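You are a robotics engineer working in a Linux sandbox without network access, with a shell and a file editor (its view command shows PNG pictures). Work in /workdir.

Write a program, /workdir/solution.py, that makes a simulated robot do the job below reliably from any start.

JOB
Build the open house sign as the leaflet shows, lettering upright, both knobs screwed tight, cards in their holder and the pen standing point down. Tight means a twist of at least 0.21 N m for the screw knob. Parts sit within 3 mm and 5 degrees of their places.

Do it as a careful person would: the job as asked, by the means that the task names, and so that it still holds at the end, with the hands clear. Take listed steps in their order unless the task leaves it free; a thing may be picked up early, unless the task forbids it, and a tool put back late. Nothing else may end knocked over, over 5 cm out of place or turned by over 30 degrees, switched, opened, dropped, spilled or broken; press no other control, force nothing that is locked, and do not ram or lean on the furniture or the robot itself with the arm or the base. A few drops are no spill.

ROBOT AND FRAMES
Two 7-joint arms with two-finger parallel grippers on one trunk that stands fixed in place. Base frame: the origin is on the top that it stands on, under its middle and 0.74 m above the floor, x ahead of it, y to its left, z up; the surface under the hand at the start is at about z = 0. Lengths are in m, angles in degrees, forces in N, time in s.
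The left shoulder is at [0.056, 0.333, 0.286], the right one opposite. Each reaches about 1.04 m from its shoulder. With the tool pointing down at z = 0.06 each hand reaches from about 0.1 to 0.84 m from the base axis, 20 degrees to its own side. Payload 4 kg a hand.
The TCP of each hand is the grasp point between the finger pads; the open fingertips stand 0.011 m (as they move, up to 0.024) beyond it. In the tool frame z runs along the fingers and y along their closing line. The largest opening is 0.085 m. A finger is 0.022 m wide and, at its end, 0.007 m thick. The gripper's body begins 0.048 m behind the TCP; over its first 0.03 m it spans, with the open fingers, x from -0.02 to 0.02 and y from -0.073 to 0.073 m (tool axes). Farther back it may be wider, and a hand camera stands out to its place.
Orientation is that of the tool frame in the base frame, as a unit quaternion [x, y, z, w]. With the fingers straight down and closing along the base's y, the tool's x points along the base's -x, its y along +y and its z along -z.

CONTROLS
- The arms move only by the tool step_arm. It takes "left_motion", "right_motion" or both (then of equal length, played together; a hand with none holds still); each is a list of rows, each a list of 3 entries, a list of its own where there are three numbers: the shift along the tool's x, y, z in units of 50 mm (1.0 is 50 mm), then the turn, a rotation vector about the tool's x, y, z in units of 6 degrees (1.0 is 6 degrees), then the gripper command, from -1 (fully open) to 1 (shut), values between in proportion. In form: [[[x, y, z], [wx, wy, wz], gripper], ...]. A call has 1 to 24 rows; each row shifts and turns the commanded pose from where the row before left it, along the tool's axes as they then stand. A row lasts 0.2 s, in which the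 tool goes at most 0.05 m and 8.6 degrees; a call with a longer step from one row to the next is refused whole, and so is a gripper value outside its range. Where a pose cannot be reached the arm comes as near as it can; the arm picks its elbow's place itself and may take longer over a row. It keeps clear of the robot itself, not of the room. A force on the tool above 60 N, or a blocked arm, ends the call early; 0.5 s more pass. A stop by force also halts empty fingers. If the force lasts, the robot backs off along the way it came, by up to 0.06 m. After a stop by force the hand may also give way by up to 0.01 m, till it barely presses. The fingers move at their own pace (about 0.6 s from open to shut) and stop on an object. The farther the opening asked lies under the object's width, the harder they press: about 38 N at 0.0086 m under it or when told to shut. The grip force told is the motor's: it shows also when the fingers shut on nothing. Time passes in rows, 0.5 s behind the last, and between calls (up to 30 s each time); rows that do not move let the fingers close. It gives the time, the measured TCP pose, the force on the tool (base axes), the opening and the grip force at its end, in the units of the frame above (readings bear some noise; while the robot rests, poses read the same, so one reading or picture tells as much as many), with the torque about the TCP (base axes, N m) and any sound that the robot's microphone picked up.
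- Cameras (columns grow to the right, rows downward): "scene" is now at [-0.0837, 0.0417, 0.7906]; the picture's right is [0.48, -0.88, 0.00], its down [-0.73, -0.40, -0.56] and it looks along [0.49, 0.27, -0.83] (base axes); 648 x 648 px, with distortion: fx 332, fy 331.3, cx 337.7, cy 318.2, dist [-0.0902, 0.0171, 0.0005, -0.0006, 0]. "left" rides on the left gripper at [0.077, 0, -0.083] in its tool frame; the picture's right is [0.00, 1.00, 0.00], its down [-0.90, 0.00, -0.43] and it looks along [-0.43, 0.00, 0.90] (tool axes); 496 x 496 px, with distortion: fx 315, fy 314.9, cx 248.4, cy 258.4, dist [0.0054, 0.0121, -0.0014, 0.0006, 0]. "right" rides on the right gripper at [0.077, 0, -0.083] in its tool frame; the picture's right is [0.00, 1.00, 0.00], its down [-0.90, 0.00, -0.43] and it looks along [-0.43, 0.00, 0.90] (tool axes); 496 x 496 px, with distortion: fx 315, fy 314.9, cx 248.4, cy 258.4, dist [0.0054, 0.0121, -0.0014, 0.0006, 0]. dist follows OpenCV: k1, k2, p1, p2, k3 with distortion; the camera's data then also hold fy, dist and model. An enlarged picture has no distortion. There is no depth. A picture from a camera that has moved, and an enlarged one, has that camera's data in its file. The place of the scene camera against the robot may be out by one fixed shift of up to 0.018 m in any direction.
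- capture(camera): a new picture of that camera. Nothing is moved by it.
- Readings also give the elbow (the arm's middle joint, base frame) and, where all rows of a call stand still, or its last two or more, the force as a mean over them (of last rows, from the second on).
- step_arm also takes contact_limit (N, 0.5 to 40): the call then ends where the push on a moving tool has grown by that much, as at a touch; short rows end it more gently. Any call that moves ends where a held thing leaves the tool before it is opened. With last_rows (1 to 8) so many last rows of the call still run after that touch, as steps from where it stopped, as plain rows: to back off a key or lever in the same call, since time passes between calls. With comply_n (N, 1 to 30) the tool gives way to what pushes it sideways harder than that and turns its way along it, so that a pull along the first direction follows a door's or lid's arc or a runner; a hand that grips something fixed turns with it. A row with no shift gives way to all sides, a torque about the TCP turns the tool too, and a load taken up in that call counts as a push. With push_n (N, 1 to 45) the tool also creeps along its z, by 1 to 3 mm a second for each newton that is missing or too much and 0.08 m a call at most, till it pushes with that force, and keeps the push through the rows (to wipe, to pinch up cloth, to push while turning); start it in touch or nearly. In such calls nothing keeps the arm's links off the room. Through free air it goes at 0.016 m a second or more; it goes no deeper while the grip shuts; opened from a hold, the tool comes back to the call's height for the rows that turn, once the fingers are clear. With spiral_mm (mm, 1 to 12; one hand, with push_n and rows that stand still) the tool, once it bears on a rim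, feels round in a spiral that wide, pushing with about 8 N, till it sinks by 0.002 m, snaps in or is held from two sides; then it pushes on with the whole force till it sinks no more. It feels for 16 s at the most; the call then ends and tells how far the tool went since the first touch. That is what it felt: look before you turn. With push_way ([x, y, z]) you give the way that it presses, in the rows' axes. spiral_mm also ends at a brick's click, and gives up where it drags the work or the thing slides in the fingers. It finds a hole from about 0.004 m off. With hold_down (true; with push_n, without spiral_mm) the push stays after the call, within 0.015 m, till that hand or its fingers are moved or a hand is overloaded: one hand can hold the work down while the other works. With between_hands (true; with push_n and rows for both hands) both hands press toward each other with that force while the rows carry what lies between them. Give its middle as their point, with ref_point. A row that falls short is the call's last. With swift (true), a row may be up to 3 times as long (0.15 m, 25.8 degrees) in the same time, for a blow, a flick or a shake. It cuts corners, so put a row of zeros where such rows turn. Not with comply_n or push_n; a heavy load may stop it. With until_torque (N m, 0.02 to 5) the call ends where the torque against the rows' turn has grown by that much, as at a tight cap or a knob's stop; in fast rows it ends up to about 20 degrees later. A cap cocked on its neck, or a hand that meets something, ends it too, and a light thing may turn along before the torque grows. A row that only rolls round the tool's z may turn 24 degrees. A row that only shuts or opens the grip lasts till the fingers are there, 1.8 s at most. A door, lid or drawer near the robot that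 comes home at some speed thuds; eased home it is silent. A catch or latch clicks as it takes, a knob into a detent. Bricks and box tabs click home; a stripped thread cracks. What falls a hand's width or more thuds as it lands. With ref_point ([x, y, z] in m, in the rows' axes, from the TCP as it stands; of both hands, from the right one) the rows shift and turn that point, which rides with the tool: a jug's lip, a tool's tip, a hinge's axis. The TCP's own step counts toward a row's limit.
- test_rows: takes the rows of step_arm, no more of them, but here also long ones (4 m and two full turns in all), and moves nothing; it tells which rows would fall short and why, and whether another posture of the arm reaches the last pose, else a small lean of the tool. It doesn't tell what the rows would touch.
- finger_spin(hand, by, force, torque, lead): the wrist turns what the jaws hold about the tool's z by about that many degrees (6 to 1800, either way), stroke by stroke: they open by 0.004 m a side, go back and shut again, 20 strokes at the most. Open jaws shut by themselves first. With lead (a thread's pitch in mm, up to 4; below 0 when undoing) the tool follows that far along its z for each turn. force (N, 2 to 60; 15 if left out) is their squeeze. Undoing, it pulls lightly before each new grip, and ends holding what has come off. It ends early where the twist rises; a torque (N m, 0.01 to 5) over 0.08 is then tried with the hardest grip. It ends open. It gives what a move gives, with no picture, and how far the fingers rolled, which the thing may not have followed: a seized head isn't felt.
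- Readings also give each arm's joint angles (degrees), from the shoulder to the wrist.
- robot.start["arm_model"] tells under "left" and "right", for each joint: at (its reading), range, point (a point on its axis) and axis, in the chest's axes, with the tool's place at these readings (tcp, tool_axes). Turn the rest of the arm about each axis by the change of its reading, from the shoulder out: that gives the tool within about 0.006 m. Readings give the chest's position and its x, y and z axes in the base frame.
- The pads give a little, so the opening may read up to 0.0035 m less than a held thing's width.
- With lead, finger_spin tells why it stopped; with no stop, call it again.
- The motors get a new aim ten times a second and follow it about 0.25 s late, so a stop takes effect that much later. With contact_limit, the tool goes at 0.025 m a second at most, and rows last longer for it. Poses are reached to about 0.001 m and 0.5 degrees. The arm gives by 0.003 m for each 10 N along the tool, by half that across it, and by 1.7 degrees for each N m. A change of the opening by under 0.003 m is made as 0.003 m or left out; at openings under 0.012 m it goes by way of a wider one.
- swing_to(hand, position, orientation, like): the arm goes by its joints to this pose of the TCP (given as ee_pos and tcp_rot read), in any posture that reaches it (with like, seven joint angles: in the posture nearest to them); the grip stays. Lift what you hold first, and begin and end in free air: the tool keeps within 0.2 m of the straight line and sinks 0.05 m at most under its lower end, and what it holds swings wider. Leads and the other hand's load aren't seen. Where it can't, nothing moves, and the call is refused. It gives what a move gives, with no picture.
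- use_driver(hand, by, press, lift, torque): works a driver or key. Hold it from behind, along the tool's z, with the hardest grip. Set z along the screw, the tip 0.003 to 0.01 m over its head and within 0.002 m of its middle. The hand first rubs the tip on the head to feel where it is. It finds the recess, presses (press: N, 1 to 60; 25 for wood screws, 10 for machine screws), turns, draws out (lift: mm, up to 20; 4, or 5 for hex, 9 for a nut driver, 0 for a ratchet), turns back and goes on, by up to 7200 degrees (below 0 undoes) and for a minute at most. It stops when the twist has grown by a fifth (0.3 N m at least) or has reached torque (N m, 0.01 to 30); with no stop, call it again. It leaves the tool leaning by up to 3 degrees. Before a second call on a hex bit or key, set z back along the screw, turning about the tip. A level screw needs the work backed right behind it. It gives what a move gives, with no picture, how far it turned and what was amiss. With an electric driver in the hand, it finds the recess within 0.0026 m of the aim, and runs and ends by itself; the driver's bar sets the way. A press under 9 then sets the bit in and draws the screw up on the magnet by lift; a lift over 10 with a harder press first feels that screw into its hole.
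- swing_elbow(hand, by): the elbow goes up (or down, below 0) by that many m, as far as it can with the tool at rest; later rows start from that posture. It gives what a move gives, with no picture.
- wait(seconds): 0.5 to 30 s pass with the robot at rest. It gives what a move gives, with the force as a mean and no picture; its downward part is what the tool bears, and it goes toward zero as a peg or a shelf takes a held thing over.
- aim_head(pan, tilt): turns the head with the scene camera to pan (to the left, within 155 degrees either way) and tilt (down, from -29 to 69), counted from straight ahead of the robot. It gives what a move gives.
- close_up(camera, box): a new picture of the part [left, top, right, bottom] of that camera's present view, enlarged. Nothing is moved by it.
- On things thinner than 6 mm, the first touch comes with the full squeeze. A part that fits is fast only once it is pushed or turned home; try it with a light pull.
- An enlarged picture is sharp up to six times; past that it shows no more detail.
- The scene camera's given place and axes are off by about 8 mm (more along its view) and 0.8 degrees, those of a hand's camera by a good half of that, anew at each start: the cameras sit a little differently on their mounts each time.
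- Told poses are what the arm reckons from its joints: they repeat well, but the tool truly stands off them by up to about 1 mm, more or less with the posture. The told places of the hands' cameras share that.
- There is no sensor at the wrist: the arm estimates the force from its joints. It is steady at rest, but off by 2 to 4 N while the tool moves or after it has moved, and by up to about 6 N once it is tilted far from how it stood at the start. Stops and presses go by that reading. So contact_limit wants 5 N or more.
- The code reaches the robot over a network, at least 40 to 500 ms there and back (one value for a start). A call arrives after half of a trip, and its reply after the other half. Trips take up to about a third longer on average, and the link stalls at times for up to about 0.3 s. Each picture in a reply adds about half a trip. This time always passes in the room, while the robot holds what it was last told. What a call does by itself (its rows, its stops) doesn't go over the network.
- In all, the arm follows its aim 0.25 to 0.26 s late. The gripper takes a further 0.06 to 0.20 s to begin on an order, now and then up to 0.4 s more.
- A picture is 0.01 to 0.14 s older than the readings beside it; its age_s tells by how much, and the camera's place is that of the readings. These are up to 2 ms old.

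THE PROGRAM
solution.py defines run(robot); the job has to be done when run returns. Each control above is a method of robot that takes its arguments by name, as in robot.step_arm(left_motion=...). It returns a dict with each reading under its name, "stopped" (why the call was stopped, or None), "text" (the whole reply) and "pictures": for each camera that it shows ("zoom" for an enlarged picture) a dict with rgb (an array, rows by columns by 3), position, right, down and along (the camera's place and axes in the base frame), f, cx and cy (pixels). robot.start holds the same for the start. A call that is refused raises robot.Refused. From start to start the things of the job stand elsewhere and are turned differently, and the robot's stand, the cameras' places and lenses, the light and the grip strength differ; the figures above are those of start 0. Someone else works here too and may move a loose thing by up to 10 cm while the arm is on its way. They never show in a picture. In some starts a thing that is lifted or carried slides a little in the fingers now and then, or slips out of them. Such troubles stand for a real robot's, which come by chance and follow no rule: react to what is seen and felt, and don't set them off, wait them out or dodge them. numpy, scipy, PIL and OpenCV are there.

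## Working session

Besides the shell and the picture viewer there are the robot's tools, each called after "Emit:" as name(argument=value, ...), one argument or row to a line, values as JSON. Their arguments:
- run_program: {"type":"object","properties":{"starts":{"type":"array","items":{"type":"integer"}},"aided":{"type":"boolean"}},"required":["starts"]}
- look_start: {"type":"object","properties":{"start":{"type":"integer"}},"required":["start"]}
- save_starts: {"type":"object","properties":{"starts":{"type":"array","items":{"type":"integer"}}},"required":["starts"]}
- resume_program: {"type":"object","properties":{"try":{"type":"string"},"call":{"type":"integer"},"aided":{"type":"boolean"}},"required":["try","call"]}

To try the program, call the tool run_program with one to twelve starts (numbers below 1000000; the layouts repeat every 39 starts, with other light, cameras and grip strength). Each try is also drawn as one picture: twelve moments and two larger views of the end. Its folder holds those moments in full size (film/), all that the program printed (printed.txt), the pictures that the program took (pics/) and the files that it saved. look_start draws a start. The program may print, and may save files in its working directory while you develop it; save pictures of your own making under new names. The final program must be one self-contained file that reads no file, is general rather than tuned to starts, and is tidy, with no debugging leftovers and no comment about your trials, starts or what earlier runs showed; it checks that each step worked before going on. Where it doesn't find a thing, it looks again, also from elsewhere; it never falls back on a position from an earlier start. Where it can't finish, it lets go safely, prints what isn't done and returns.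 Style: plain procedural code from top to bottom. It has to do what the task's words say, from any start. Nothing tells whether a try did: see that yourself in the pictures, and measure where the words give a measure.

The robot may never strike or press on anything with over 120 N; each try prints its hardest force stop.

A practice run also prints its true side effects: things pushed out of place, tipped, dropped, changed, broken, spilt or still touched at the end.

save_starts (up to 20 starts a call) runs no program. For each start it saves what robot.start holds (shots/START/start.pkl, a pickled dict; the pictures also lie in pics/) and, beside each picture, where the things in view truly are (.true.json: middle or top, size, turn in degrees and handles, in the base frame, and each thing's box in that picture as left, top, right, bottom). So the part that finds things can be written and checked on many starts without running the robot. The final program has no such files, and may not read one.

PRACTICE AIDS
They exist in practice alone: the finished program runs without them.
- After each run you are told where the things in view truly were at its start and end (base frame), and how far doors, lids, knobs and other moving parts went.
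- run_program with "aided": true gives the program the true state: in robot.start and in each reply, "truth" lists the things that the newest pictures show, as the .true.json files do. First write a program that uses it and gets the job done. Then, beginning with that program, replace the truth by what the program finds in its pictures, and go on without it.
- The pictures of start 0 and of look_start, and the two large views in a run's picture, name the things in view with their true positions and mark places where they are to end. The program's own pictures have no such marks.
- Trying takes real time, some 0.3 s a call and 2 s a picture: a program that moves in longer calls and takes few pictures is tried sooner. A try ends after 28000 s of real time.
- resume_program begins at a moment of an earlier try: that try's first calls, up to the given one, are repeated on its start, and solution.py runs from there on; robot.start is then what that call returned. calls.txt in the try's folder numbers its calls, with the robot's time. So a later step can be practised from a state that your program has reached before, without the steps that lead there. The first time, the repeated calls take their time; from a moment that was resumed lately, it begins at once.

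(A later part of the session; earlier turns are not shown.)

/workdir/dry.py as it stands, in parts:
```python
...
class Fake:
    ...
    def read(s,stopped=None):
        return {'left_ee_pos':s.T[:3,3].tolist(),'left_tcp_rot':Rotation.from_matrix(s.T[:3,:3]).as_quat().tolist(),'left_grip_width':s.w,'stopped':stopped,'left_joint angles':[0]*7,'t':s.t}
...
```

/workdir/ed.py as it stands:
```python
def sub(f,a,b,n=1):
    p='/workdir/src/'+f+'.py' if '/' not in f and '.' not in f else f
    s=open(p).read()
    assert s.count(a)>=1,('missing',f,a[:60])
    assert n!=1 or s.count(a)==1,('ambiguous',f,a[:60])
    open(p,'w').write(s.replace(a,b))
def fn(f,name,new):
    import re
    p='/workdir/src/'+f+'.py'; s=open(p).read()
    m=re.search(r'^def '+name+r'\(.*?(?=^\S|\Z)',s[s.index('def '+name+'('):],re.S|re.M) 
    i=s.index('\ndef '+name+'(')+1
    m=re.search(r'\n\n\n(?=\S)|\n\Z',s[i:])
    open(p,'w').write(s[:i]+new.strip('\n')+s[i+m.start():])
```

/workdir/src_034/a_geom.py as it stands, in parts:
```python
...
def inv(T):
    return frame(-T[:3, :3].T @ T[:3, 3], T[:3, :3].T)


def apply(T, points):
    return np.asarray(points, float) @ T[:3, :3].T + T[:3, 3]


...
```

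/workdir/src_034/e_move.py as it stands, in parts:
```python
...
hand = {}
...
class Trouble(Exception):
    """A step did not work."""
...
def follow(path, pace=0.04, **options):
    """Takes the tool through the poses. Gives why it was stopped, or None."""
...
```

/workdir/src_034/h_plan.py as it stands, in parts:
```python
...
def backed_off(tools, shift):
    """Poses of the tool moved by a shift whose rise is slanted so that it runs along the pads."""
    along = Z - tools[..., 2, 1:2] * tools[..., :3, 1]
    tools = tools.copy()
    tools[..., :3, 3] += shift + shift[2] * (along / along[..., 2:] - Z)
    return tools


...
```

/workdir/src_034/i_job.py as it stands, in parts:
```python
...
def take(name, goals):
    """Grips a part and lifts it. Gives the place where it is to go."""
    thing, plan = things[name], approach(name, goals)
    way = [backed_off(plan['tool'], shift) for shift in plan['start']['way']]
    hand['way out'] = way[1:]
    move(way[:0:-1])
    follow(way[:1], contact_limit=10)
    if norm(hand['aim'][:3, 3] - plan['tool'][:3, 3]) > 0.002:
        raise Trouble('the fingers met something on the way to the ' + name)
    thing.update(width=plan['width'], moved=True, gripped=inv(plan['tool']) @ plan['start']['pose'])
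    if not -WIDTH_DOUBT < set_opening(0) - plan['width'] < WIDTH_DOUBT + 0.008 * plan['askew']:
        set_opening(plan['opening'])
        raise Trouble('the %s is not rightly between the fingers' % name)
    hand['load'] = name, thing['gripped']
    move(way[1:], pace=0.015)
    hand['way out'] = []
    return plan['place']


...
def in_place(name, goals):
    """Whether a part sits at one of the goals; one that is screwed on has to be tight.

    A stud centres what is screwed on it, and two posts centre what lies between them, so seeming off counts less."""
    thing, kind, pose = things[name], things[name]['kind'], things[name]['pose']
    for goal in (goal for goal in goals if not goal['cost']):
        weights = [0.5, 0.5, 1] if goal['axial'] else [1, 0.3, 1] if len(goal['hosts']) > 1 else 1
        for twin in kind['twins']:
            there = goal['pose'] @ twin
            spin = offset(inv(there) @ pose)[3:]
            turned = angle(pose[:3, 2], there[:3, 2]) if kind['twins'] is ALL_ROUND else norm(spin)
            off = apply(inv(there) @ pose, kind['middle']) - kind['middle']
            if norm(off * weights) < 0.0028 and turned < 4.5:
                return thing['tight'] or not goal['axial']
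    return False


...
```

```bash
cd /workdir && cat src/g_find.py
```

```text
# ---------------------------------------------------------------- finding things

def over(name, spots):
    """How far spots (x, y) lie within the rim of a flat thing; below zero outside it."""
    S, half = placed(things[name]['pose'], things[name]['kind']['hull'])[0]
    return (half[:2] - np.abs((spots - S[:2, 3]) @ S[:2, :2])).min(-1)


def floor_at(spots):
    """The height of the table, the mat or the base at spots (x, y)."""
    z = np.zeros(len(spots))
    for name, top in (('mat', MAT_TOP), ('base', MAT_TOP + 0.026)):
        if things[name]['pose'] is not None:
            z[over(name, spots) > 0] = top
    return z


def resting(kind, rest, spots, yaws):
    """Poses of a part that rests so with its middle over the spots, turned by the yaws."""
    poses = np.tile(np.eye(4), (len(spots), 1, 1))
    poses[:, :3, :3] = turns(Z, yaws) @ rest[:3, :3]
    poses[:, :2, 3] = spots - (poses[:, :3, :3] @ kind['middle'])[:, :2]
    poses[:, 2, 3] = floor_at(spots) + rest[2, 3] - (kind['edges'][:, :3] @ rest[2, :3]).min()
    return poses


def outline_scores(kind, poses, maps, depth):
    """For each pose, how well and how evenly the part's colour lies inside its outline and not outside."""
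    S, half = kind['outline']
    contrasts, shown, lengths = [], [], []
    for view, colour, free in maps:
        M = (into_camera(view) @ poses @ S).astype(np.float32)
        sight = unit(-np.einsum('nji,nj->ni', M[:, :3, :3], M[:, :3, 3]))
        for axis, extent, direction in zip(np.eye(3), half, M.T[:3, :3].transpose(0, 2, 1)):
            across = np.cross(sight, axis)
            along = np.linspace(-0.7, 0.7, 2 + int(4 * extent / half.max()), dtype=np.float32) * np.float32(extent)
            depths = np.clip([[-depth], [depth]], -np.abs(unit(across)) @ half, None)[..., None]
            for side in (-1, 1):
                rims = np.sign(side * across) * half + depths * side * unit(across)
                rims = np.einsum('nij,snj->sni', M[:, :3, :3], rims.astype(np.float32)) + M[:, :3, 3]
                uv = project(view, rims[:, None] + along[:, None, None] * direction)
                counts = pick(free, uv).prod(0)
                within, without = pick(colour, uv)
                contrasts.append((counts * (within - without)).sum(0) / np.maximum(counts.sum(0), 1))
                shown.append(counts.mean(0))
                lengths.append(np.sqrt(norm(across) * extent))
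    contrasts, shown, lengths = np.reshape([contrasts, shown, lengths], (3, len(maps), 6, -1))
    weights = shown * lengths / lengths.sum(1, keepdims=True)
    total = weights.sum((0, 1)) + 0.15
    mean = (weights * contrasts).sum((0, 1)) / total
    uneven = (weights * np.maximum(mean - contrasts, 0)).sum((0, 1)) / total
    return (mean - 0.5 * uneven) * np.minimum(weights.sum(1).max(0) / 0.7, 1)


def by_silhouette(kind, near, tilt, maps):
    """The pose, so tilted and with its middle near a point, in which a rounded part best covers its colour."""
    poses = np.array([frame(near + shift) @ turn(Z, yaw) @ turn(X, tilt) @ frame(-kind['middle'])
                      for shift in grid(*[[-0.004, 0, 0.004]] * 3) for yaw in steps(0, 345 * (tilt > 0), 15)])
    scores = np.zeros(len(poses))
    for view, colour, free in maps:
        M = into_camera(view) @ poses
        lumps = [project(view, lump @ M[:, :3, :3].swapaxes(1, 2) + M[:, None, :3, 3]) for lump in kind['lumps']]
        corner = np.concatenate(lumps, 1).min((0, 1))
        scale = 64 / (np.concatenate(lumps, 1) - corner).max()
        gain = cv2.warpAffine((colour - 0.4) * free, np.c_[np.eye(2), -corner] * scale, (64, 64))
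        for k in range(len(poses)):
            mask = np.zeros((64, 64), np.float32)
            for uv in lumps:
                fill_hull(mask, (uv[k] - corner) * scale, 1)
            scores[k] += np.vdot(mask, gain)
    return poses[np.argmax(scores)]


def tumble(kind, pose, maps):
    """Lets a pose wander in all ways, by ever smaller steps, to where its outline fits best."""
    S, half = kind['outline']
    levers = np.sqrt(half @ half - half ** 2)
    chance = np.random.default_rng(0)
    for spread in (0.012, 0.009, 0.006, 0.004, 0.003, 0.002):
        moves = np.tile(np.eye(4), (1200, 1, 1))
        moves[1:, :3, 3] = chance.normal(0, spread, (1199, 3)) * chance.random((1199, 1))
        moves[1:, :3, :3] = Rotation.from_rotvec(chance.normal(0, spread / levers, (1199, 3)) * 0.7).as_matrix()
        poses = pose @ S @ moves @ inv(S)
        scores = outline_scores(kind, poses, maps, np.clip(spread, 0.002, 0.004))
        pose = poses[np.argmax(scores)]
    return pose


def colour_maps(name, views, shunned=()):
    """For each view: the view, where it shows a thing's colour, and where nothing else lays claim to it."""
    colour, floors = things[name]['kind']['colour'], ('mat', 'base') if things[name]['moved'] else ('mat',)
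    claimed = [(S, half + 0.002) for S, half in [*hulls(name, *floors), *shunned]]
    speck = np.ones((3, 3) if 'white' in colour else (1, 1), np.uint8)
    return [(view, cv2.GaussianBlur(cv2.morphologyEx(likeness(view, colour), cv2.MORPH_OPEN, speck), (0, 0), 0.7),
             unclaimed(view, claimed)) for view in views]


def colour_layer(maps, spots, height):
    """How much of the colour shows at a height over the floor at spots (x, y), in the views that see there."""
    points = np.c_[spots, floor_at(spots) + height]
    colours, counts = 0, 0.3
    for view, colour, free in maps:
        uv = project(view, apply(into_camera(view), points))
        colours, counts = colours + pick(colour * free, uv), counts + pick(free, uv)
    return np.float32(colours / counts)


def search(name, maps, near, radius):
    """The likeliest poses of a thing that rests within a radius of a spot, with their scores; the best first."""
    kind = things[name]['kind']
    S, half = kind['outline']
    step = np.clip(np.median(half) / 3, 0.003, 0.015)
    yaw_step = min(np.degrees(1.5 * step / half.max()), 15)
    ticks, around = (step * np.arange(-int(r / step) - 3, int(r / step) + 4) for r in (radius, norm(half)))
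    spots, cells = near[:2] + grid(ticks, ticks), grid(around, around, [0])
    allowed = name == 'mat' or (norm(spots) > 0.075) & (over('mat', spots) > -ROOM_ROUND_MAT)
    found = []
    for rest in kind['lies']:
        box = resting(kind, rest, np.full((1, 2), 9.0), np.zeros(1))[0] @ S
        tall = np.abs(box[2, :3]) @ half
        rises = tall * np.array([-0.7, 0, 0.7] if tall > 0.016 else [0])
        layers = [colour_layer(maps, spots, box[2, 3] + rise).reshape(len(ticks), -1) for rise in rises]
        trials = []
        for yaw in np.arange(0, 360 if rest[2, 2] < 0.99 else 1 if kind['twins'] is ALL_ROUND else 180, yaw_step):
            hint = 0
            for rise, layer in zip(rises, layers):
                outside = (np.abs((cells + rise * Z) @ (turn(Z, yaw) @ box)[:3, :3]) - half).max(1) / step
                inside, ring = outside < 0.5, (outside > 0.5) & (outside < 2.5)
                kernel = np.float32(inside / inside.sum() - 0.4 * ring / ring.sum()).reshape(len(around), -1)
                hint = hint + cv2.filter2D(layer, -1, kernel).ravel() * allowed / len(rises)
            trials.append(np.c_[spots, np.full(len(spots), yaw), hint][hint > 0.1])
        trials = np.vstack(trials)
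        trials = trials[np.argsort(-trials[:, 3])[:20000], :3]
        if not len(trials):
            continue
        merits = outline_scores(kind, resting(kind, rest, trials[:, :2], trials[:, 2]), maps, step)
        while merits.max() > 0.03 and sum(each[2] is rest for each in found) < 4:
            top = trials[np.argmax(merits)]
            merits[norm(trials[:, :2] - top[:2]) < max(half.max() / 2, 0.02)] = 0
            for wide, depth in ((1.5, 0.75 * step), (0.5, min(0.75 * step, 0.002 + 0.04 * half.max()))):
                close = top + grid(*[np.linspace(-wide, wide, 7)] * 3) * [step, step, yaw_step]
                poses = resting(kind, rest, close[:, :2], close[:, 2])
                scores = outline_scores(kind, poses, maps, depth)
                top = close[np.argmax(scores)]
            found.append((scores.max(), poses[np.argmax(scores)], rest))
    return sorted((each[:2] for each in found), key=lambda each: -each[0])


def on_faces(name, pose, view, points, squarely):
    """The pixels of points on the faces of a thing's outline, and which of them show, at least so squarely."""
    kind, M = things[name]['kind'], into_camera(view) @ pose
    S, half = kind['outline']
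    normals = np.trunc((points - S[:3, 3]) / half * 1.001)
    uv = project(view, apply(M, points))
    seen = (pick(view['open'], uv) > 0) & ((unit(inv(M)[:3, 3] - points) * normals).sum(1) > squarely)
    return uv, seen & ~hidden(np.zeros(3), apply(M, points), screens(view, name) + placed(M, kind['hull'][1:]), -0.0004)


def paint_match(name, pose, views, colour, points):
    """How much of a colour shows at points on the faces of a thing's outline."""
    values = [[0.0]]
    for view in views:
        uv, seen = on_faces(name, pose, view, points, 0.12)
        values.append(pick(likeness(view, colour), uv[seen]))
    return np.concatenate(values).mean()


def groove_match(name, pose, views):
    """How clearly a groove shows where a post in this pose has it; below zero where plain wood shows there."""
    evidence = 0.0
    for view in views:
        for points in things[name]['kind']['groove']:
            uv, seen = on_faces(name, pose, view, points, 0.2)
            left, middle, right = pick(view['tint'], uv)[:, 2].reshape(3, -1)
            contrast = np.abs(middle - np.clip(middle, np.minimum(left, right), np.maximum(left, right)))
            seen = seen.reshape(3, -1).all(0) & (norm(np.ptp(uv.reshape(3, -1, 2), axis=0)) > 7)
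            evidence += np.mean(seen * np.minimum(contrast / 0.3 - 1, 1))
    return evidence


def right_way_round(name, pose, views):
    """Of the ways in which a panel or post fills its outline, the one that fits its lettering or groove best.

    Its last pose counts too; that of a panel counts little once it has been lost."""
    thing, kind = things[name], things[name]['kind']
    if kind['groove']:
        tips, habit = (0, 180) if pose[2, 2] < 0.7 else (0,), 0.1
        poses = [pose @ about(kind['middle'], turn(X, tip) @ T) for tip in tips for T in ALL_ROUND[::6]]
        merits = [groove_match(name, each, views) + 2 * paint_match(name, each, views, 'white', kind['tenon'])
                  for each in poses]
    elif len(kind['bare']):
        poses = [pose @ about(kind['middle'], turn(X, tip) @ facing) for tip in (0, 180) for facing in HALF_TURNS]
        merits = [paint_match(name, each, views, kind['colour'], kind['bare']) for each in poses]
        habit = 0.04 if thing['lost'] else 0.3
    else:
        return pose
    return poses[np.argmax(merits + habit * np.array([np.vdot(each[:3, :3], thing['pose'][:3, :3]) for each in poses]))]


def fit_thing(name, guess, views, sigma, reach, axes=None, hosts=()):
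    """Lays a thing on its edges from a guess that is good to sigma (shifts and turns along the axes).

    Hosts (the things that it is to go into) may each shift a little, and so may the head's view against the hand's.
    Gives the pose, the share of edges found, the match of the colours, a score from both, the hosts' shifts, and the
    share of their edges that is amiss."""
    kind = things[name]['kind']
    pivot = frame(apply(guess, kind['middle']), None if axes is None else axes[:3, :3])
    rest = inv(pivot) @ guess

    def placing(view, k):
        M, head = into_camera(view), view['camera'] == 'scene'
        if k < 0:
            return lambda x: M @ shifted(pivot, head * x[6:9]) @ nudge(x) @ rest
        return lambda x: M @ shifted(things[hosts[k]]['pose'], head * x[6:9] + x[9:].reshape(-1, 3)[k])

    models = {name: kind, **{host: dict(things[host]['kind'], edges=things[host]['kind']['mouth']) for host in hosts}}
    jobs = [(view, models[each], placing(view, k), screens(view, each))
            for k, each in enumerate(models, -1) for view in views]
    slack = 0.0007 * any(view['camera'] == 'left' for view in views)
    x, tally = fit(jobs, [*sigma, slack, slack, slack, *[0.0015, 0.0015, 0.0007] * len(hosts)], reach)
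    points, found = tally.reshape(-1, len(views), 2).sum(1).T
    pose = pivot @ nudge(x) @ rest
    paint = [paint_match(name, pose, views, *each) for each in kind['paint']]
    return dict(pose=pose, found=found[0], share=found[0] / (points[0] + 3) / kind['sharpness'], paint=paint[0],
                score=found[0] / (points[0] + 20) + 0.3 * sum(paint) + kind['bias'] * (pose[2, 2] > 0.8),
                shifts=x[9:].reshape(-1, 3), amiss=np.sum(points[1:] - found[1:]) / (np.sum(points[1:]) + 20))


def best_fit(name, guesses, views, sigma, reach, axes=None):
    return max((fit_thing(name, guess, views, sigma, reach, axes) for guess in guesses), key=lambda each: each['score'])


def levelled(kind, pose):
    """The pose in which the part rests on what is under it, if that is near the given one; else None."""
    for rest in kind['lies'] + kind['rests']:
        for turned in (rest, rest @ turn(Z, 180), rest @ turn(Z, 90), rest @ turn(Z, -90)):
            up = pose[:3, :3] @ turned[2, :3]
            if kind['twins'] is ALL_ROUND and rest[2, 2] < 0.99:
                up = Z - pose[2, 2] * pose[:3, 2]
            if angle(up, Z) < 15:
                middle = apply(pose, kind['middle'])
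                level = about(middle, turn(unit(np.cross(up, Z)), angle(up, Z))) @ pose
                gap = apply(level, kind['edges'][:, :3])[:, 2].min() - floor_at(middle[None, :2])[0] - rest[2, 3]
                if abs(gap) < 0.006:
                    return shifted(level, -gap * Z)
    return None


def propped(name, level, inset=0.001):
    """How a level part would lie on what is under it (by more than the inset); None if level or too steep."""
    S, half = things[name]['kind']['outline']
    box = level @ S
    upward = np.abs(box[2, :3]) > 0.9
    inner = np.maximum(half - inset, 0.001)
    arms = grid(*([0] if up else steps(-h, h, 0.003) for up, h in zip(upward, inner))) @ box[:2, :3].T
    under = heights(box[:2, 3] + arms, racks() + cores(name))
    lowest = box[2, 3] - half @ upward
    if np.ptp(under) == 0 and under[0] < lowest + 0.001:
        return None
    z, *slope = linprog(X, -np.c_[np.ones(len(arms)), arms], -under, bounds=(None, None)).x
    normal = np.r_[np.negative(slope), 1]
    tip = turn(unit(np.cross(Z, normal)), angle(Z, normal))
    return shifted(about([*box[:2, 3], lowest], tip) @ level, (z - lowest) * Z) if norm(slope) < 1.5 else None


def lookalikes(kind, pose):
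    return [pose @ about(kind['outline'][0][:3, 3], T) for T in kind['lookalikes']]


def candidates(name, views, loose):
    """Poses that a thing may have near where it is thought to be."""
    thing, kind, maps = things[name], things[name]['kind'], colour_maps(name, views)
    found = search(name, maps, middle_of(name), 0.05)
    poses = [pose for score, pose in found[:3] if score > 0.6 * found[0][0]]
    if loose:
        poses = [tumble(kind, pose, maps) for pose in [*poses[:2], thing['pose']]] + poses
    if poses and kind['lumps']:
        middles = [apply(pose, kind['middle']) for pose in [poses[0]] + [pose for _, pose in found[:1]]]
        poses = [by_silhouette(kind, middle, tilt, maps) for middle in middles for tilt in KNOB_TILTS]
    return [each for pose in [thing['pose'], *poses] for each in lookalikes(kind, pose)]


def seats_near(name, poses, axes=1):
    """The poses of the goals that lie near one of the given poses (along the axes), each turned as that is."""
    kind, seats = things[name]['kind'], []
    for goal in things[name]['goals']:
        pose = min(poses, key=lambda pose: norm((pose - goal['pose'])[:3, 3]))
        if goal['hosts'] and not goal['cost'] and norm((pose - goal['pose'])[:3, 3] * axes) < 0.02:
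            seats.append(min(goal['pose'] @ np.array(kind['twins']), key=lambda seat: np.abs(seat - pose).sum()))
    return seats


def judge(name, guesses, views, loose):
    """The best fit from the guesses. A part rests or is seated, unless it is loose and clearly looks otherwise.

    As the cameras are a little off, a seat counts as clearly seen as any fit that agrees with it."""
    thing, kind, fits = things[name], things[name]['kind'], []
    if loose:
        loosely = [0.004, 0.004, 0.002, 3, 3, 6]
        pose = best_fit(name, guesses, views, loosely, 0.005)['pose']
        found = best_fit(name, [pose @ frame(slide) for slide in kind['slides']], views, loosely, 0.004)
        corners = apply(found['pose'], kind['edges'][:, :3])
        sunk = np.max(np.minimum(floor_at(corners[:, :2]), MAT_TOP) - corners[:, 2])
        fits.append((-0.1 - 40 * max(sunk - 0.002, 0), found))
        guesses = [found['pose'], *guesses]
    levels = [pose for pose in (levelled(kind, guess) for guess in guesses) if pose is not None]
    if levels:
        flatly = [0.004, 0.004, 0, 0, 0, 6]
        pose = best_fit(name, levels, views, flatly, 0.005)['pose']
        levels = [pose @ frame(slide) for slide in kind['slides'] if abs(pose[2, :3] @ slide) < 0.0005]
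        fits.append((0, best_fit(name, levels, views, flatly, 0.003)))
        props = [pose for pose in (propped(name, level) for level in levels) if pose is not None]
        if props and loose and not kind['lumps']:
            nearly = [0.003, 0.003, 0.001, 1.5, 1.5, 4]
            props.append(best_fit(name, props, views, nearly, 0.01)['pose'])
            fits.append((-0.04, best_fit(name, props, views, nearly, 0.004)))
    for seat in seats_near(name, [thing['pose']] + [found['pose'] for _, found in fits]):
        seated = fit_thing(name, seat, views, [0.001, 0.001, 0.0005, 0.7, 0.7, 1.5], 0.003)
        shares = [found['share'] for _, found in fits
                  if norm((found['pose'] - seat)[:3, 3]) < 0.004 and angle(found['pose'][:3, 2], seat[:3, 2]) < 3]
        fits.append((0.08, dict(seated, share=max([seated['share'], *shares]))))
    favour, found = max(fits, key=lambda each: each[0] + each[1]['score'])
    return dict(found, pose=right_way_round(name, found['pose'], views), score=found['score'] + favour)


def spot(name, views, near, radius, shunned=()):
    """Finds a thing roughly in pictures from afar. Tells whether it was found."""
    kind = things[name]['kind']
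    things[name].update(pose=None, sure=False)
    found = search(name, colour_maps(name, views, shunned), near, radius)
    fits = [(merit, fit_thing(name, guess, views, [0.005, 0.005, 0, 0, 0, 3], 0.006))
            for merit, pose in found[:6] if merit > max(0.5 * found[0][0], 0.12)
            for guess in (lookalikes(kind, pose) if name == 'base' else [pose])]
    if fits:
        things[name]['pose'] = max(fits, key=lambda each: 1.5 * each[0] + each[1]['score'])[1]['pose']
    return bool(fits)


def calibrate(camera, views, names, sigma, reach, loose):
    """Finds the error of a camera's told pose from standing things, whose own places may be off by loose.

    Gives the share of their edges that this camera shows."""
    def moved(name, x):
        dx, dy, yaw = x[6:].reshape(-1, 3)[names.index(name)]
        return things[name]['pose'] @ nudge([dx, dy, 0, 0, 0, yaw])

    def placing(view, name):
        M, own = into_camera(view), view['camera'] == camera
        return lambda x: inv(nudge(own * x)) @ M @ moved(name, x)

    jobs = [(view, things[name]['kind'], placing(view, name), screens(view, name)) for view in views for name in names]
    x, tally = fit(jobs, [sigma] * 3 + [sigma * 100] * 3 + [loose, loose, loose * 200] * len(names), reach)
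    lenses[camera]['error'] = lenses[camera]['error'] @ nudge(x)
    for name in names:
        things[name]['pose'] = moved(name, x)
    points, found = tally[[job[0]['camera'] == camera for job in jobs]].sum(0)
    return found / (points + 3)


def calibrate_from_afar(view):
    """Calibrates a camera that may be far off, from a picture of the base, which may yet be the other way round."""
    lens, base, trials = lenses[view['camera']], things['base'], []
    for pose in lookalikes(base['kind'], base['pose']):
        for shift in grid(*[steps(-0.04, 0.04, 0.01)] * 2, [-0.025, 0, 0.025]):
            base['pose'], lens['error'] = pose, frame(shift)
            trials.append((calibrate(view['camera'], [view], ['base'], 0.015, 0.009, 0), pose, lens['error']))
    _, base['pose'], lens['error'] = max(trials, key=lambda trial: trial[0])


def mat_tint(views):
    points = apply(things['mat']['pose'], grid(steps(-0.13, 0.13, 0.01), steps(-0.35, 0.35, 0.01), [MAT_TOP]))
    tints = []
    for view in views:
        uv = project(view, apply(into_camera(view), points))
        tints.append(pick(view['tint'], uv[pick(view['open'], uv) > 0]))
    return np.median(np.vstack(tints), 0)


def find_clutter(views):
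    """Boxes round whatever is neither bare mat, bare table nor a known thing: low on the mat, high beside it."""
    cell, centre = 0.002, things['mat']['pose'][:2, 3]
    xs, ys = steps(-0.3, 0.3, cell) + centre[0], steps(-0.66, 0.66, cell) + centre[1]
    spots = grid(xs, ys)
    within = over('mat', spots)
    foreign, seen = np.abs(within) > 0.006, np.zeros(len(spots), bool)
    claimed = [(S, half + 0.004) for S, half in racks() + hulls('mat')]
    for view in views:
        uv = project(view, apply(into_camera(view), np.c_[spots, (within > 0) * MAT_TOP]))
        tint = pick(view['tint'], uv) - lenses['left']['tint']
        warm = tint[:, 0] - tint[:, 1]
        free = pick(unclaimed(view, claimed), uv) > 0
        foreign &= ~free | np.where(within > 0, warm > 0.18, warm < 0.15)
        seen |= free
    mask = (foreign & seen).reshape(len(xs), len(ys)).astype(np.uint8)
    count, labels = cv2.connectedComponents(cv2.morphologyEx(mask, cv2.MORPH_CLOSE, np.ones((3, 3), np.uint8)))
    solids = []
    for label in range(1, count):
        cells = labels.ravel() == label
        on_mat = within[cells].mean() > 0
        middle, size, yaw = cv2.minAreaRect(spots[cells].astype(np.float32))
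        if cells.sum() >= (3 if on_mat else 100):
            top = 0.021 if on_mat else 0.15 if cells.sum() * cell ** 2 > 0.4 * size[0] * size[1] else 0.01
            half = np.array(size) / 2 + 0.002
            solids.append(solid([*-half, 0], [*half, top], frame([*middle, 0]) @ turn(Z, yaw)))
    return solids
```

```bash
cd /workdir && ./lq 034_start259 0 64 | tail -40; ./lq 034_start259 320 392;  ./lq 034_start259 581 695
```

```text
 15  37.8    fit mat pic 9 n 1 sh 0.50 p 0.74 (0.3035 0.5577 0.0040 y-90.1 t0.0) 
 15  37.8 spot mat (0.3037 0.3857 0.0040 y90.0 t0.0) 0.5s
 15  37.8 calibrate 0.57 left [ 0.3 -0.1 -0.2  0.3 -0.  -0. ] 
 15  37.8    fit base pic 9 n 1 sh 0.36 p 0.74 (0.1837 0.3248 0.0210 y-0.0 t0.0) 
 15  37.8 spot base (0.2436 0.3878 0.0210 y90.1 t0.0) 0.3s
 15  37.8 calibrate 0.89 left [ 0.9  0.3  0.8  0.3 -0.1 -0. ] (0.2436 0.3877 0.0210 y90.0 t0.0)
 22  44.9 calibrate 0.84 scene [10.6 14.7 -1.8  0.3 -0.3 -0.4] (0.2436 0.3877 0.0210 y90.0 t0.0)
 22  44.9 spot leaflet (0.5384 0.2596 0.1334 y92.2 t31.0) 0.7s
 22  44.9 spot red panel (0.3403 0.6434 0.0510 y-88.8 t0.0) err[ 0.3 -1.6 -0. ] T[y-90 t0] 0.4s
 22  44.9 spot green strip (0.2740 0.6416 0.0230 y90.2 t0.0) err[-1.  -3.4  0. ] T[y-90 t0] 1.1s
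 22  44.9 spot blue strip (0.2059 0.6414 0.0230 y89.8 t0.0) err[-4.1 -3.6  0. ] T[y-90 t0] 1.3s
 22  44.9 spot pen (0.3735 0.1531 0.0720 y87.3 t0.0) err[-1.5 -1.9  0. ] T[y-90 t0] 0.8s
 22  44.9 spot rail (0.3790 0.3881 0.0250 y90.0 t0.0) err[-1.  -1.9  0. ] T[y-90 t0] 1.5s
 22  44.9 spot first post (0.4038 0.5983 0.1010 y177.0 t0.0) err[-1.2 -1.7 -0. ] T[y90 t0] 2.5s
 22  44.9 spot second post (0.4044 0.6880 0.1010 y-95.9 t0.0) err[-0.6 -2.  -0. ] T[y-90 t0] 2.5s
 22  44.9 spot first knob (0.2207 0.2355 0.0267 y100.0 t0.0) err[ 1.7 -0.5  3.6] T[y109 t90] 0.2s
 22  44.9 spot second knob (0.3104 0.1662 0.0266 y70.0 t0.0) err[-5.6 -3.8  3.6] T[y-108 t90] 0.1s
 22  44.9 spot holder (0.1831 0.1367 0.0220 y126.0 t0.0) err[-5.9 -5.3  0. ] T[y-54 t0] 1.3s
 22  44.9 spot cards (0.2989 0.0170 0.0255 y-117.2 t0.0) err[-0.1 -3.  -6.5] T[y63 t10] 0.9s
 31  89.9 calibrate 0.70 left [ 3.   0.3  1.8  0.3 -0.2  0.1] (0.2442 0.3875 0.0210 y90.0 t0.0) err[-0.8 -2.5  0. ] T[y-90 t0]
 31  89.9    fit base pic 25 n 2 sh 0.78 p 0.89 (0.2443 0.3891 0.0210 y90.0 t0.0) err[-0.7 -0.9  0. ] T[y-90 t0] 
 31  89.9 calibrate 0.71 left [ 2.9  0.5  1.6  0.3 -0.2  0.2] (0.2442 0.3880 0.0210 y89.9 t0.0) err[-0.8 -2.   0. ] T[y-90 t0]
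 31  89.9 calibrate 0.71 left [ 2.9  0.4  1.7  0.3 -0.2  0.1] (0.2442 0.3873 0.0210 y90.0 t0.0) err[-0.8 -2.7  0. ] T[y-90 t0]
 31  89.9 calibrate 0.75 left [ 3.1  0.6  1.4  0.3 -0.2  0.1] (0.2442 0.3872 0.0210 y90.0 t0.0) err[-0.8 -2.8  0. ] T[y-90 t0]
 31  89.9 calibrate 0.84 scene [14.9 13.3 -2.2  0.2 -0.6 -0.3] (0.2442 0.3873 0.0210 y90.0 t0.0) err[-0.8 -2.7  0. ] T[y-90 t0]
 31  89.9 calibrate 0.84 scene [15.3 12.9 -2.2  0.2 -0.6 -0.3] (0.2443 0.3872 0.0210 y90.0 t0.0) err[-0.7 -2.8  0. ] T[y-90 t0]
 39 104.6    fit cards pic 35 n 11 sh 0.67 p 0.96 (0.2972 0.0184 0.0331 y-117.5 t10.3) err[-1.8 -1.6  1.1] T[y63 t10] 
 47 127.6    fit holder pic 43 n 10 sh 0.70 p 0.54 (0.1866 0.1399 0.0235 y126.4 t0.5) err[-2.4 -2.1  1.5] T[y-54 t0] 
 56 151.3    fit second knob pic 51 n 3 sh 0.66 p 0.86 (0.3135 0.1677 0.0227 y162.5 t90.0) err[-2.5 -2.3 -0.3] T[y-108 t90] 
 64 164.7    fit first knob pic 60 n 3 sh 0.81 p 0.81 (0.2179 0.2327 0.0227 y-160.5 t90.0) err[-1.1 -3.3 -0.3] T[y109 t90] 
 64 164.7 === bring first knob
 64 164.7 plan first knob cost 18.0 tool (0.221 0.225 0.038 lean 45 cam -70) grasp [-17.   -5.   18.5] w37  to [0.414, 0.084, 0.023] t90 3.4s
320 580.2    fit second knob pic 319 n 1 sh 0.83 p 0.94 (0.3561 -0.0139 0.0187 y48.6 t0.0) err[ 1.1 -2.9 -0.3] T[y129 t0] 
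320 580.2 === bring first post
330 597.0    fit first post pic 326 n 2 sh 0.39 p 0.73 (0.4059 0.5970 0.1174 y86.5 t0.3) err[ 0.9 -3.  16.4] T[y90 t0] 
330 597.0 plan first post cost 0.1 tool (0.406 0.597 0.156 lean 0 cam -2) grasp [  0.   0. 130.] w20  to [0.279, 0.289, 0.034] t0 0.0s
333 617.9    fit first post pic 333 n 1 sh 0.58 p 0.91 (0.4055 0.5970 0.1010 y87.7 t0.0) err[ 0.5 -3.   0. ] T[y90 t0] 
333 617.9 plan first post cost -4.0 tool (0.405 0.597 0.156 lean 0 cam -2) grasp [  0.   0. 130.] w20  to [0.279, 0.289, 0.034] t0 0.0s
337 624.0 grip 0.000 -> 0.0201 40.3
342 629.2    fit first post pic 341 n 1 sh 0.55 p 0.92 (0.2792 0.2892 0.1451 y90.1 t0.9) err[ 0.2 -0.8  4.1] T[y90 t1] amiss 0.14
342 629.2 load moved [ 1.3  0.2 -0.1 -0.3 -1.2 -0. ] host shift [-0.6 -0.1 -0.5  0.   0.   0. ] w 0.0201
346 640.4 lowered short -0.1 feel [0. 0. 0.] off [0.1  0.42] (0.278 0.290 0.164 lean 1 cam -0) F [1.2, 0.6, 0.7]
347 641.9 grip 0.029 -> 0.0289 0.1
353 650.7    fit first post pic 352 n 1 sh 0.57 p 0.86 (0.2799 0.2893 0.1089 y89.9 t0.3) err[-0.1 -2.7 -0.1] T[y90 t0] 
353 650.7 groove [ 1.8  -2.75 -1.98 -0.98]
353 650.7 in place first post [ 0.5 -0.3 -0.1 -0.3  0.1 -0.1]
353 650.7 === bring second post
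362 665.2    fit second post pic 358 n 1 sh 0.53 p 0.84 (0.4064 0.6873 0.1010 y173.1 t0.0) err[ 1.4 -2.7 -0. ] T[y-90 t0] 
362 665.2 plan second post cost 0.1 tool (0.406 0.687 0.156 lean 0 cam -7) grasp [  0.   0. 130.] w20  to [0.279, 0.485, 0.034] t0 0.0s
366 672.6    fit second post pic 366 n 1 sh 0.51 p 0.79 (0.4063 0.6874 0.1010 y-96.7 t0.0) err[ 1.3 -2.6 -0. ] T[y-90 t0] 
366 672.6 plan second post cost -4.0 tool (0.406 0.687 0.156 lean 0 cam -7) grasp [  0.   0. 130.] w20  to [0.279, 0.485, 0.034] t0 0.0s
370 678.4 grip 0.000 -> 0.0201 40.4
377 685.1    fit second post pic 376 n 1 sh 0.49 p 0.77 (0.2783 0.4851 0.1445 y-89.8 t0.5) err[ 0.3 -0.9  3.5] T[y-90 t1] amiss 0.09
377 685.1 load moved [ 0.   0.   0.4 -0.1 -0.4  0. ] host shift [ 0.1  0.3 -0.3  0.   0.   0. ] w 0.0201
380 694.1 lowered short -0.9 feel [0. 0. 0.] off [0.33 0.53] (0.280 0.485 0.164 lean 1 cam 0) F [2.1, 1.0, 4.2]
381 695.5 grip 0.029 -> 0.0289 0.0
386 701.8    fit second post pic 385 n 1 sh 0.49 p 0.83 (0.2789 0.4853 0.1090 y-90.2 t0.2) err[-1.1 -2.7 -0. ] T[y-90 t0] 
386 701.8 groove [ 2.87 -0.96  0.   -2.52]
386 701.8 NOT IN PLACE second post [ 1.6  1.8  1.9 -0.1  0.2 -0.2]
386 701.8 plan second post cost 0.1 tool (0.277 0.483 0.166 lean 0 cam -90) grasp [  0.   0. 130.] w20  to [0.279, 0.485, 0.034] t0 0.0s
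389 717.9    fit second post pic 389 n 1 sh 0.58 p 0.74 (0.2775 0.4836 0.1109 y-90.2 t0.2) err[-2.5 -4.4  1.9] T[y-90 t0] 
389 717.9 plan second post cost -4.0 tool (0.277 0.483 0.166 lean 0 cam -90) grasp [  0.   0. 130.] w20  to [0.279, 0.485, 0.034] t0 0.0s
581 1024.5    fit second post pic 580 n 1 sh 0.52 p 0.82 (0.2787 0.4851 0.1092 y-90.3 t0.2) err[-1.3 -2.9  0.2] T[y-90 t0] 
581 1024.5 groove [ 2.9  -1.    0.   -2.82]
581 1024.5 in place second post [ 0.3  0.1  0.2 -0.   0.2 -0.3]
581 1024.5 === bring green strip
591 1041.7    fit green strip pic 587 n 21 sh 0.68 p 0.79 (0.2752 0.6416 0.0230 y89.8 t0.0) err[ 0.2 -3.4  0. ] T[y-90 t0] 
591 1041.7 plan green strip cost 8.1 tool (0.275 0.648 0.050 lean 9 cam -90) grasp [ 0.  6. 42.] w6  to [0.279, 0.387, 0.034] t0 0.1s
596 1056.0    fit green strip pic 596 n 1 sh 0.25 p 0.77 (0.2741 0.6416 0.0230 y89.2 t0.0) err[-0.9 -3.4  0. ] T[y-90 t0] 
599 1057.4    fit green strip pic 598 n 21 sh 0.84 p 0.94 (0.2726 0.6450 0.0230 y90.1 t0.0) err[-2.4  0.   0. ] T[y-90 t0] 
599 1057.4 plan green strip cost 3.3 tool (0.273 0.651 0.050 lean 9 cam -90) grasp [ 0.  6. 42.] w6  to [0.279, 0.387, 0.034] t0 0.1s
603 1064.9 grip 0.000 -> 0.0061 39.5
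609 1071.7    fit green strip pic 608 n 1 sh 0.39 p 0.81 (0.2784 0.3911 0.2292 y90.5 t1.1) err[-0.6  3.1 -0.8] T[y-90 t1] amiss 0.36
609 1071.7 load moved [ 1.2  0.1  0.9  0.2 -1.4  0.2] host shift [-0.   0.  -0.  -0.1 -0.   0.4] w 0.0061
615 1082.4    fit green strip pic 614 n 1 sh 0.40 p 0.73 (0.2789 0.3886 0.1804 y90.3 t2.0) err[-0.1 -0.4 -0.6] T[y-90 t0] 
615 1082.4 load moved [ 0.3  0.  -0.1  0.1 -0.2  0. ] host shift [0. 0. 0. 0. 0. 0.] w 0.0061
620 1095.2    fit green strip pic 619 n 1 sh 0.44 p 0.73 (0.2790 0.3904 0.0478 y90.3 t1.2) err[-1.   1.4 -1.2] T[y-90 t0] 
620 1095.2 load moved [-0. -0. -0.  0.  0.  0.] host shift [0. 0. 0. 0. 0. 0.] w 0.0061
620 1095.2 lowered short -1.1 feel [0. 0. 0.] off [-0.11  0.56] (0.279 0.394 0.076 lean 9 cam -90) F [1.2, 0.4, -0.7]
621 1100.4 grip 0.015 -> 0.0148 0.0
625 1104.5    fit green strip pic 624 n 1 sh 0.85 p 0.91 (0.2781 0.3874 0.0491 y89.8 t0.5) err[-1.9 -1.6  0.1] T[y-90 t0] 
625 1104.5 in place green strip [-1.   0.   0.1  0.1 -0.5 -0.7]
625 1104.5 === bring red panel
634 1120.7    fit red panel pic 629 n 21 sh 0.56 p 0.89 (0.3418 0.6430 0.0510 y89.9 t0.0) err[ 1.8 -2.   0. ] T[y-90 t0] 
634 1120.7 plan red panel cost 0.0 tool (0.342 0.643 0.091 lean 3 cam 90) grasp [ 0.  0. 83.] w6  to [0.279, 0.387, 0.064] t0 0.1s
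637 1127.1    fit red panel pic 637 n 1 sh 0.83 p 0.94 (0.3422 0.6432 0.0510 y89.8 t0.0) err[ 2.2 -1.8 -0. ] T[y-90 t0] 
637 1127.1 plan red panel cost -4.0 tool (0.342 0.643 0.091 lean 3 cam 90) grasp [ 0.  0. 83.] w6  to [0.279, 0.387, 0.064] t0 0.1s
641 1132.8 grip 0.000 -> 0.0061 40.0
647 1138.9    fit red panel pic 646 n 1 sh 0.42 p 0.85 (0.2784 0.3922 0.2570 y90.3 t0.4) err[ 0.4  2.2 -0. ] T[y-90 t0] amiss 0.31
647 1138.9 load moved [-0.1  0.2 -0.   0.2  0.1  0.4] host shift [ 0.  -0.2  0.1  0.   0.   0.5] w 0.0061
653 1149.6    fit red panel pic 652 n 1 sh 0.59 p 0.85 (0.2790 0.3871 0.2057 y89.9 t0.9) err[ 0.  -1.9 -2.3] T[y-90 t0] 
653 1149.6 load moved [ 0.9  0.2  0.5  0.2 -0.1  0.3] host shift [0. 0. 0. 0. 0. 0.] w 0.0061
658 1161.1    fit red panel pic 657 n 1 sh 0.54 p 0.84 (0.2788 0.3817 0.1078 y90.2 t0.6) err[-1.2 -7.3  0.8] T[y-90 t0] 
658 1161.1 load moved [-6.9 -0.4 -1.  -0.2  0.8 -0.4] host shift [0. 0. 0. 0. 0. 0.] w 0.0061
658 1161.1 lowered short 0.4 feel [0. 0. 0.] off [ 0.13 -5.47] (0.279 0.387 0.147 lean 3 cam 90) F [1.8, 0.2, -1.9]
659 1165.8 grip 0.015 -> 0.0148 0.1
663 1169.4    fit red panel pic 662 n 1 sh 0.56 p 0.85 (0.2798 0.3874 0.1067 y90.4 t0.2) err[-0.2 -1.6 -0.3] T[y-90 t0] 
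663 1169.4 NOT IN PLACE red panel [-0.6  1.9 -4.3 -0.4  1.5 -0.9]
663 1169.4 plan red panel cost 0.0 tool (0.281 0.390 0.143 lean 4 cam 90) grasp [ 0.  0. 83.] w6  to [0.279, 0.387, 0.064] t0 0.1s
666 1173.6    fit red panel pic 666 n 1 sh 0.87 p 0.94 (0.2795 0.3895 0.1027 y89.7 t1.6) err[-0.5  0.5 -4.3] T[y-90 t0] 
666 1173.6 plan red panel cost -4.0 tool (0.281 0.390 0.143 lean 4 cam 90) grasp [ 0.  0. 83.] w6  to [0.279, 0.387, 0.064] t0 0.2s
670 1183.7 grip 0.000 -> 0.0061 39.5
675 1188.6    fit red panel pic 674 n 1 sh 0.55 p 0.89 (0.2809 0.3893 0.2607 y89.9 t0.6) err[ 0.9  2.3 -1.3] T[y-90 t0] amiss 0.28
675 1188.6 load moved [-2.4  0.7 -4.8  0.3  0.1  0.6] host shift [-0.1 -0.1  0.   0.   0.   0.5] w 0.0061
681 1199.5    fit red panel pic 680 n 1 sh 0.74 p 0.88 (0.2785 0.3874 0.2068 y90.0 t0.6) err[ 0.5 -1.6 -0.2] T[y-90 t0] 
681 1199.5 load moved [ 0.   0.8  0.2  0.4 -0.1  0.2] host shift [0. 0. 0. 0. 0. 0.] w 0.0061
686 1207.3    fit red panel pic 685 n 1 sh 0.76 p 0.84 (0.2799 0.3876 0.1059 y90.2 t1.1) err[ 0.9 -0.4 -1.1] T[y-90 t0] 
686 1207.3 load moved [-0.6  0.3  0.6  0.2  0.9 -0.3] host shift [0. 0. 0. 0. 0. 0.] w 0.0061
686 1207.3 lowered short -0.2 feel [0. 0. 0.] off [0.5  0.75] (0.279 0.390 0.142 lean 3 cam 91) F [1.6, 1.4, 0.2]
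687 1208.9 grip 0.015 -> 0.0148 0.1
691 1212.5    fit red panel pic 690 n 1 sh 0.68 p 0.85 (0.2800 0.3874 0.1066 y90.4 t0.2) err[ 1.  -1.6 -0.4] T[y-90 t0] 
691 1212.5 NOT IN PLACE red panel [ 0.8  6.6 -4.4 -0.4  0.5 -0.5]
691 1212.5 plan red panel cost 0.0 tool (0.281 0.395 0.143 lean 3 cam 90) grasp [ 0.  0. 83.] w6  to [0.279, 0.387, 0.064] t0 0.2s
694 1217.2    fit red panel pic 694 n 1 sh 0.87 p 0.94 (0.2805 0.3943 0.1026 y90.0 t0.6) err[ 1.5  5.3 -4.4] T[y-90 t0] 
694 1217.2 plan red panel cost -4.0 tool (0.281 0.395 0.143 lean 3 cam 90) grasp [ 0.  0. 83.] w6  to [0.279, 0.387, 0.064] t0 0.2s
```

```bash
cd /workdir
cat > /tmp/p.py <<'E'
exec(open('/workdir/ed.py').read())
sub('i_job','''        raise Trouble('the fingers met something on the way to the ' + name)
    thing.update(width=plan['width'], moved=True, gripped=inv(plan['tool']) @ plan['start']['pose'])
''','''        raise Trouble('the fingers met something on the way to the ' + name)
    if thing['kind']['hull'][0][1].min() < 0.004 and plan['width'] > 0.02:
        follow([backed_off(plan['tool'], -0.006 * Z)], pace=0.002, contact_limit=8)
    thing.update(width=plan['width'], moved=True, gripped=inv(hand['aim']) @ plan['start']['pose'])
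''')
sub('i_job','''    """Grips a part and lifts it. Gives the place where it is to go."""''','''    """Grips a part and lifts it. Gives the place where it is to go.

    For a thin part that is taken by its edges, the fingers go on down until they feel what it lies on."""''')
sub('i_job','''            off = apply(inv(there) @ pose, kind['middle']) - kind['middle']
''','''            off = apply(inv(there) @ pose, kind['middle']) - kind['middle']
            off[2] = max(off[2], 0.3 * off[2])
''')
sub('i_job','''    A stud centres what is screwed on it, and two posts centre what lies between them, so seeming off counts less."""''','''    A seat bears what sits in it, a stud centres what is screwed on it, and two posts centre what lies between them,
    so seeming off in those ways counts less."""''')
E
python /tmp/p.py; head -c 6000 dev.py
```

```text
# ================= development hooks
import pickle, time, os, traceback
OUT=open('log.txt','w'); np.set_printoptions(precision=2,suppress=True,linewidth=220)
DEV=dict(calls=0,truth=[],n=0,pics=0)
TRUE={'first post':'grooved post','second post':'grooved post','green strip':'green sign strip','red panel':'red sign panel','blue strip':'blue sign strip','rail':'cap rail','first knob':'screw knob','second knob':'screw knob','holder':'card holder','cards':'business card pack','pen':'guest pen','base':'sign base'}
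def say(*a): print('%3d %5.1f'%(DEV['calls'],hand['readings']['t']),*a,file=OUT,flush=True)
def brief(name,pose):
    k=things[name]['kind']; m=apply(pose,k['middle']+([0,0,0.001] if 'post' in name else 0))
    s='(%.4f %.4f %.4f y%.1f t%.1f)'%(*m,heading(pose[:3,1] if abs(pose[2,2])>.8 else pose[:3,2]),angle(pose[:3,2],Z))
    c=[t for t in DEV['truth'] if t['name']==TRUE.get(name)]
    if c:
        t=min(c,key=lambda t:norm(m-t['centre'])); s+=' err%s T[y%g t%g]'%(((m-t['centre'])*1e3).round(1),t['yaw'],t['tilt'])
    return s
def mm(T): return (offset(T)*[1e3,1e3,1e3,1,1,1]).round(1)
START=int(os.getcwd().split('start')[-1]) if 'start' in os.getcwd() else -1
DROPS=eval(open('/workdir/drops.txt').read()).get(START,{}); SKIP=DROPS.pop('skip',[]); SEAT=DROPS.pop('seat',[])
ORDER=[n for n in ORDER if n not in SKIP]
if 'first knob' in SKIP: stand_knobs_up=lambda:None
class Spy:
    def __init__(s,r): s.r=r; s.start=r.start; s.Refused=r.Refused
    def __getattr__(s,k):
        def f(**a):
            if k=='step_arm' and 'left_motion' in a and hand.get('load') and DROPS.get(hand['load'][0]) and not set(a)-{'left_motion'} and a['left_motion'][0][2]==1:
                name=hand['load'][0]; rows=a['left_motion']; todo=DROPS[name]
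                if todo[0]>=len(rows): todo[0]-=len(rows)
                else:
                    n=todo.pop(0); g=1-2*min(grip_width()+0.008,WIDEST)/WIDEST; still=[[0,0,0],[0,0,0],g]
                    s.r.step_arm(left_motion=rows[:n]+[[r[0],r[1],g] for r in rows[n:n+2]]+[still]*2); out=s.r.step_arm(left_motion=[[[0,0,0],[0,0,0],1]]); DEV['calls']+=2
                    say('   TEST DROP',name,out['left_ee_pos'],out['left_grip_width']); return dict(out,stopped='dropped for a test')
            if k=='step_arm' and a.get('contact_limit')==7 and hand.get('load') and hand['load'][0] in SEAT and DEV.get('hosted'):
                name=hand['load'][0]; SEAT.remove(name); g=1-2*min(grip_width()+0.008,WIDEST)/WIDEST
                s.r.step_arm(left_motion=[[[0,0,0],[0,0,0],g]]*4); s.r.step_arm(left_motion=[[[0,0,-0.5],[0,0,0],g]]*2); out=s.r.step_arm(left_motion=[[[0,0,0],[0,0,0],1]]); DEV['calls']+=3
                say('   TEST DROP over seat',name,out['left_ee_pos'],out['left_grip_width']); return dict(out,stopped='dropped for a test')
            try: out=getattr(s.r,k)(**a)
            except s.r.Refused as e: DEV['calls']+=1; say('REFUSED',k,e); raise
            DEV['calls']+=1
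            if out.get('truth'): DEV['truth']=out['truth']
            if k=='close_up': DEV['pics']+=1
            if out.get('stopped'): say('   stop:',k,'contact' if 'as much as was asked' in out['stopped'] else out['stopped'][:110],'F',out.get('left_wrist_force'),'w',out.get('left_grip_width'))
            if k=='finger_spin': say('   spin:',out.get('fingers rolled'),out['left_ee_pos'],out['left_ft_torque'])
            if k.startswith('swing'): say('   swing',hand['readings']['left_joint angles'],'->',out['left_joint angles'])
            snd=[v for kk,v in out.items() if 'sound' in kk or 'heard' in kk]
            if snd: say('   SOUND',snd)
            return out
        return f
def hook(name,after=None,before=None):
    f=globals()[name]
    def g(*a,**k):
        if before: before(*a,**k)
        t=time.process_time()
        try: r=f(*a,**k)
        except Trouble as e:
            if not getattr(e,'said',0): say('TROUBLE in',name,':',e); e.said=1
            raise
        DEV['dt']=time.process_time()-t
        if after: after(r,*a,**k)
        return r
    globals()[name]=g
_make_view=make_view
VIEWS={}
def make_view(picture,camera,blind):
    v=_make_view(picture,camera,blind); v['id']=DEV['calls']; VIEWS[v['id']]=(camera,[b.astype(np.float32) for b in blind],dict(lenses[camera])); return v
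def state():
    return dict(things={n:{k:v for k,v in t.items() if k!='kind'} for n,t in things.items()},clutter=list(clutter),hand={k:v for k,v in hand.items() if k not in('robot','readings')},width=hand['readings']['left_grip_width'],truth=DEV['truth'],call=DEV['calls'],lenses={k:dict(v) for k,v in lenses.items()})
def plain(x):
    if isinstance(x,dict): return {k:plain(v) for k,v in x.items() if k!='go'}
    return [plain(v) for v in x] if isinstance(x,list) else x
REC=[]; DEV['depth']=0
def show_fit(r,name,guesses,views,sigma,reach,axes=None,hosts=()):
    if len(views)<4: say('   fit',name,'pic',views[0]['id'],'n',len(guesses),'sh %.2f p %.2f'%(r['share'],r['paint']),brief(name,r['pose']),'amiss %.2f'%r['amiss'] if hosts else '')
    REC.append(dict(state(),what='fit',name=name,result=r,guesses=guesses,views=[v['id'] for v in views],sigma=sigma,reach=reach,axes=axes,hosts=hosts))
def bf_after(*a): DEV['depth']=0; show_fit(*a)
hook('best_fit',bf_after,lambda *a:DEV.update(depth=1))
hook('fit_thing',lambda r,name,guess,*a:DEV['depth'] or show_fit(r,name,[guess],*a))
hook('spot',lambda r,name,*a:say('spot',name,r and brief(name,things[name]['pose']),'%.1fs'%DEV['dt']))
hook('calibrate',lambda r,c,v,*a:len(v)==1 or say('calibrate %.2f'%r,c,mm(lenses[c]['error']),brief('base',things['base']['pose']) if things['base']['pose'] is not None else ''))
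def tl(T): return '(%.3f %.3f %.3f lean %.0f cam %.0f)'%(*T[:3,3],angle(T[:3,2],-Z),heading(T[:3,0]))
def plan_after(r,name,goals,onward):
    say('plan',name,'cost %.1f'%r['cost'],'tool',tl(r['tool']),'grasp',mm(things[name]['kind']['grasps'][things[name]['grasp'][0]])[:3],'w%.0f'%(r['width']*1e3),'askew'*int(r['askew']),'to',r['place'
```

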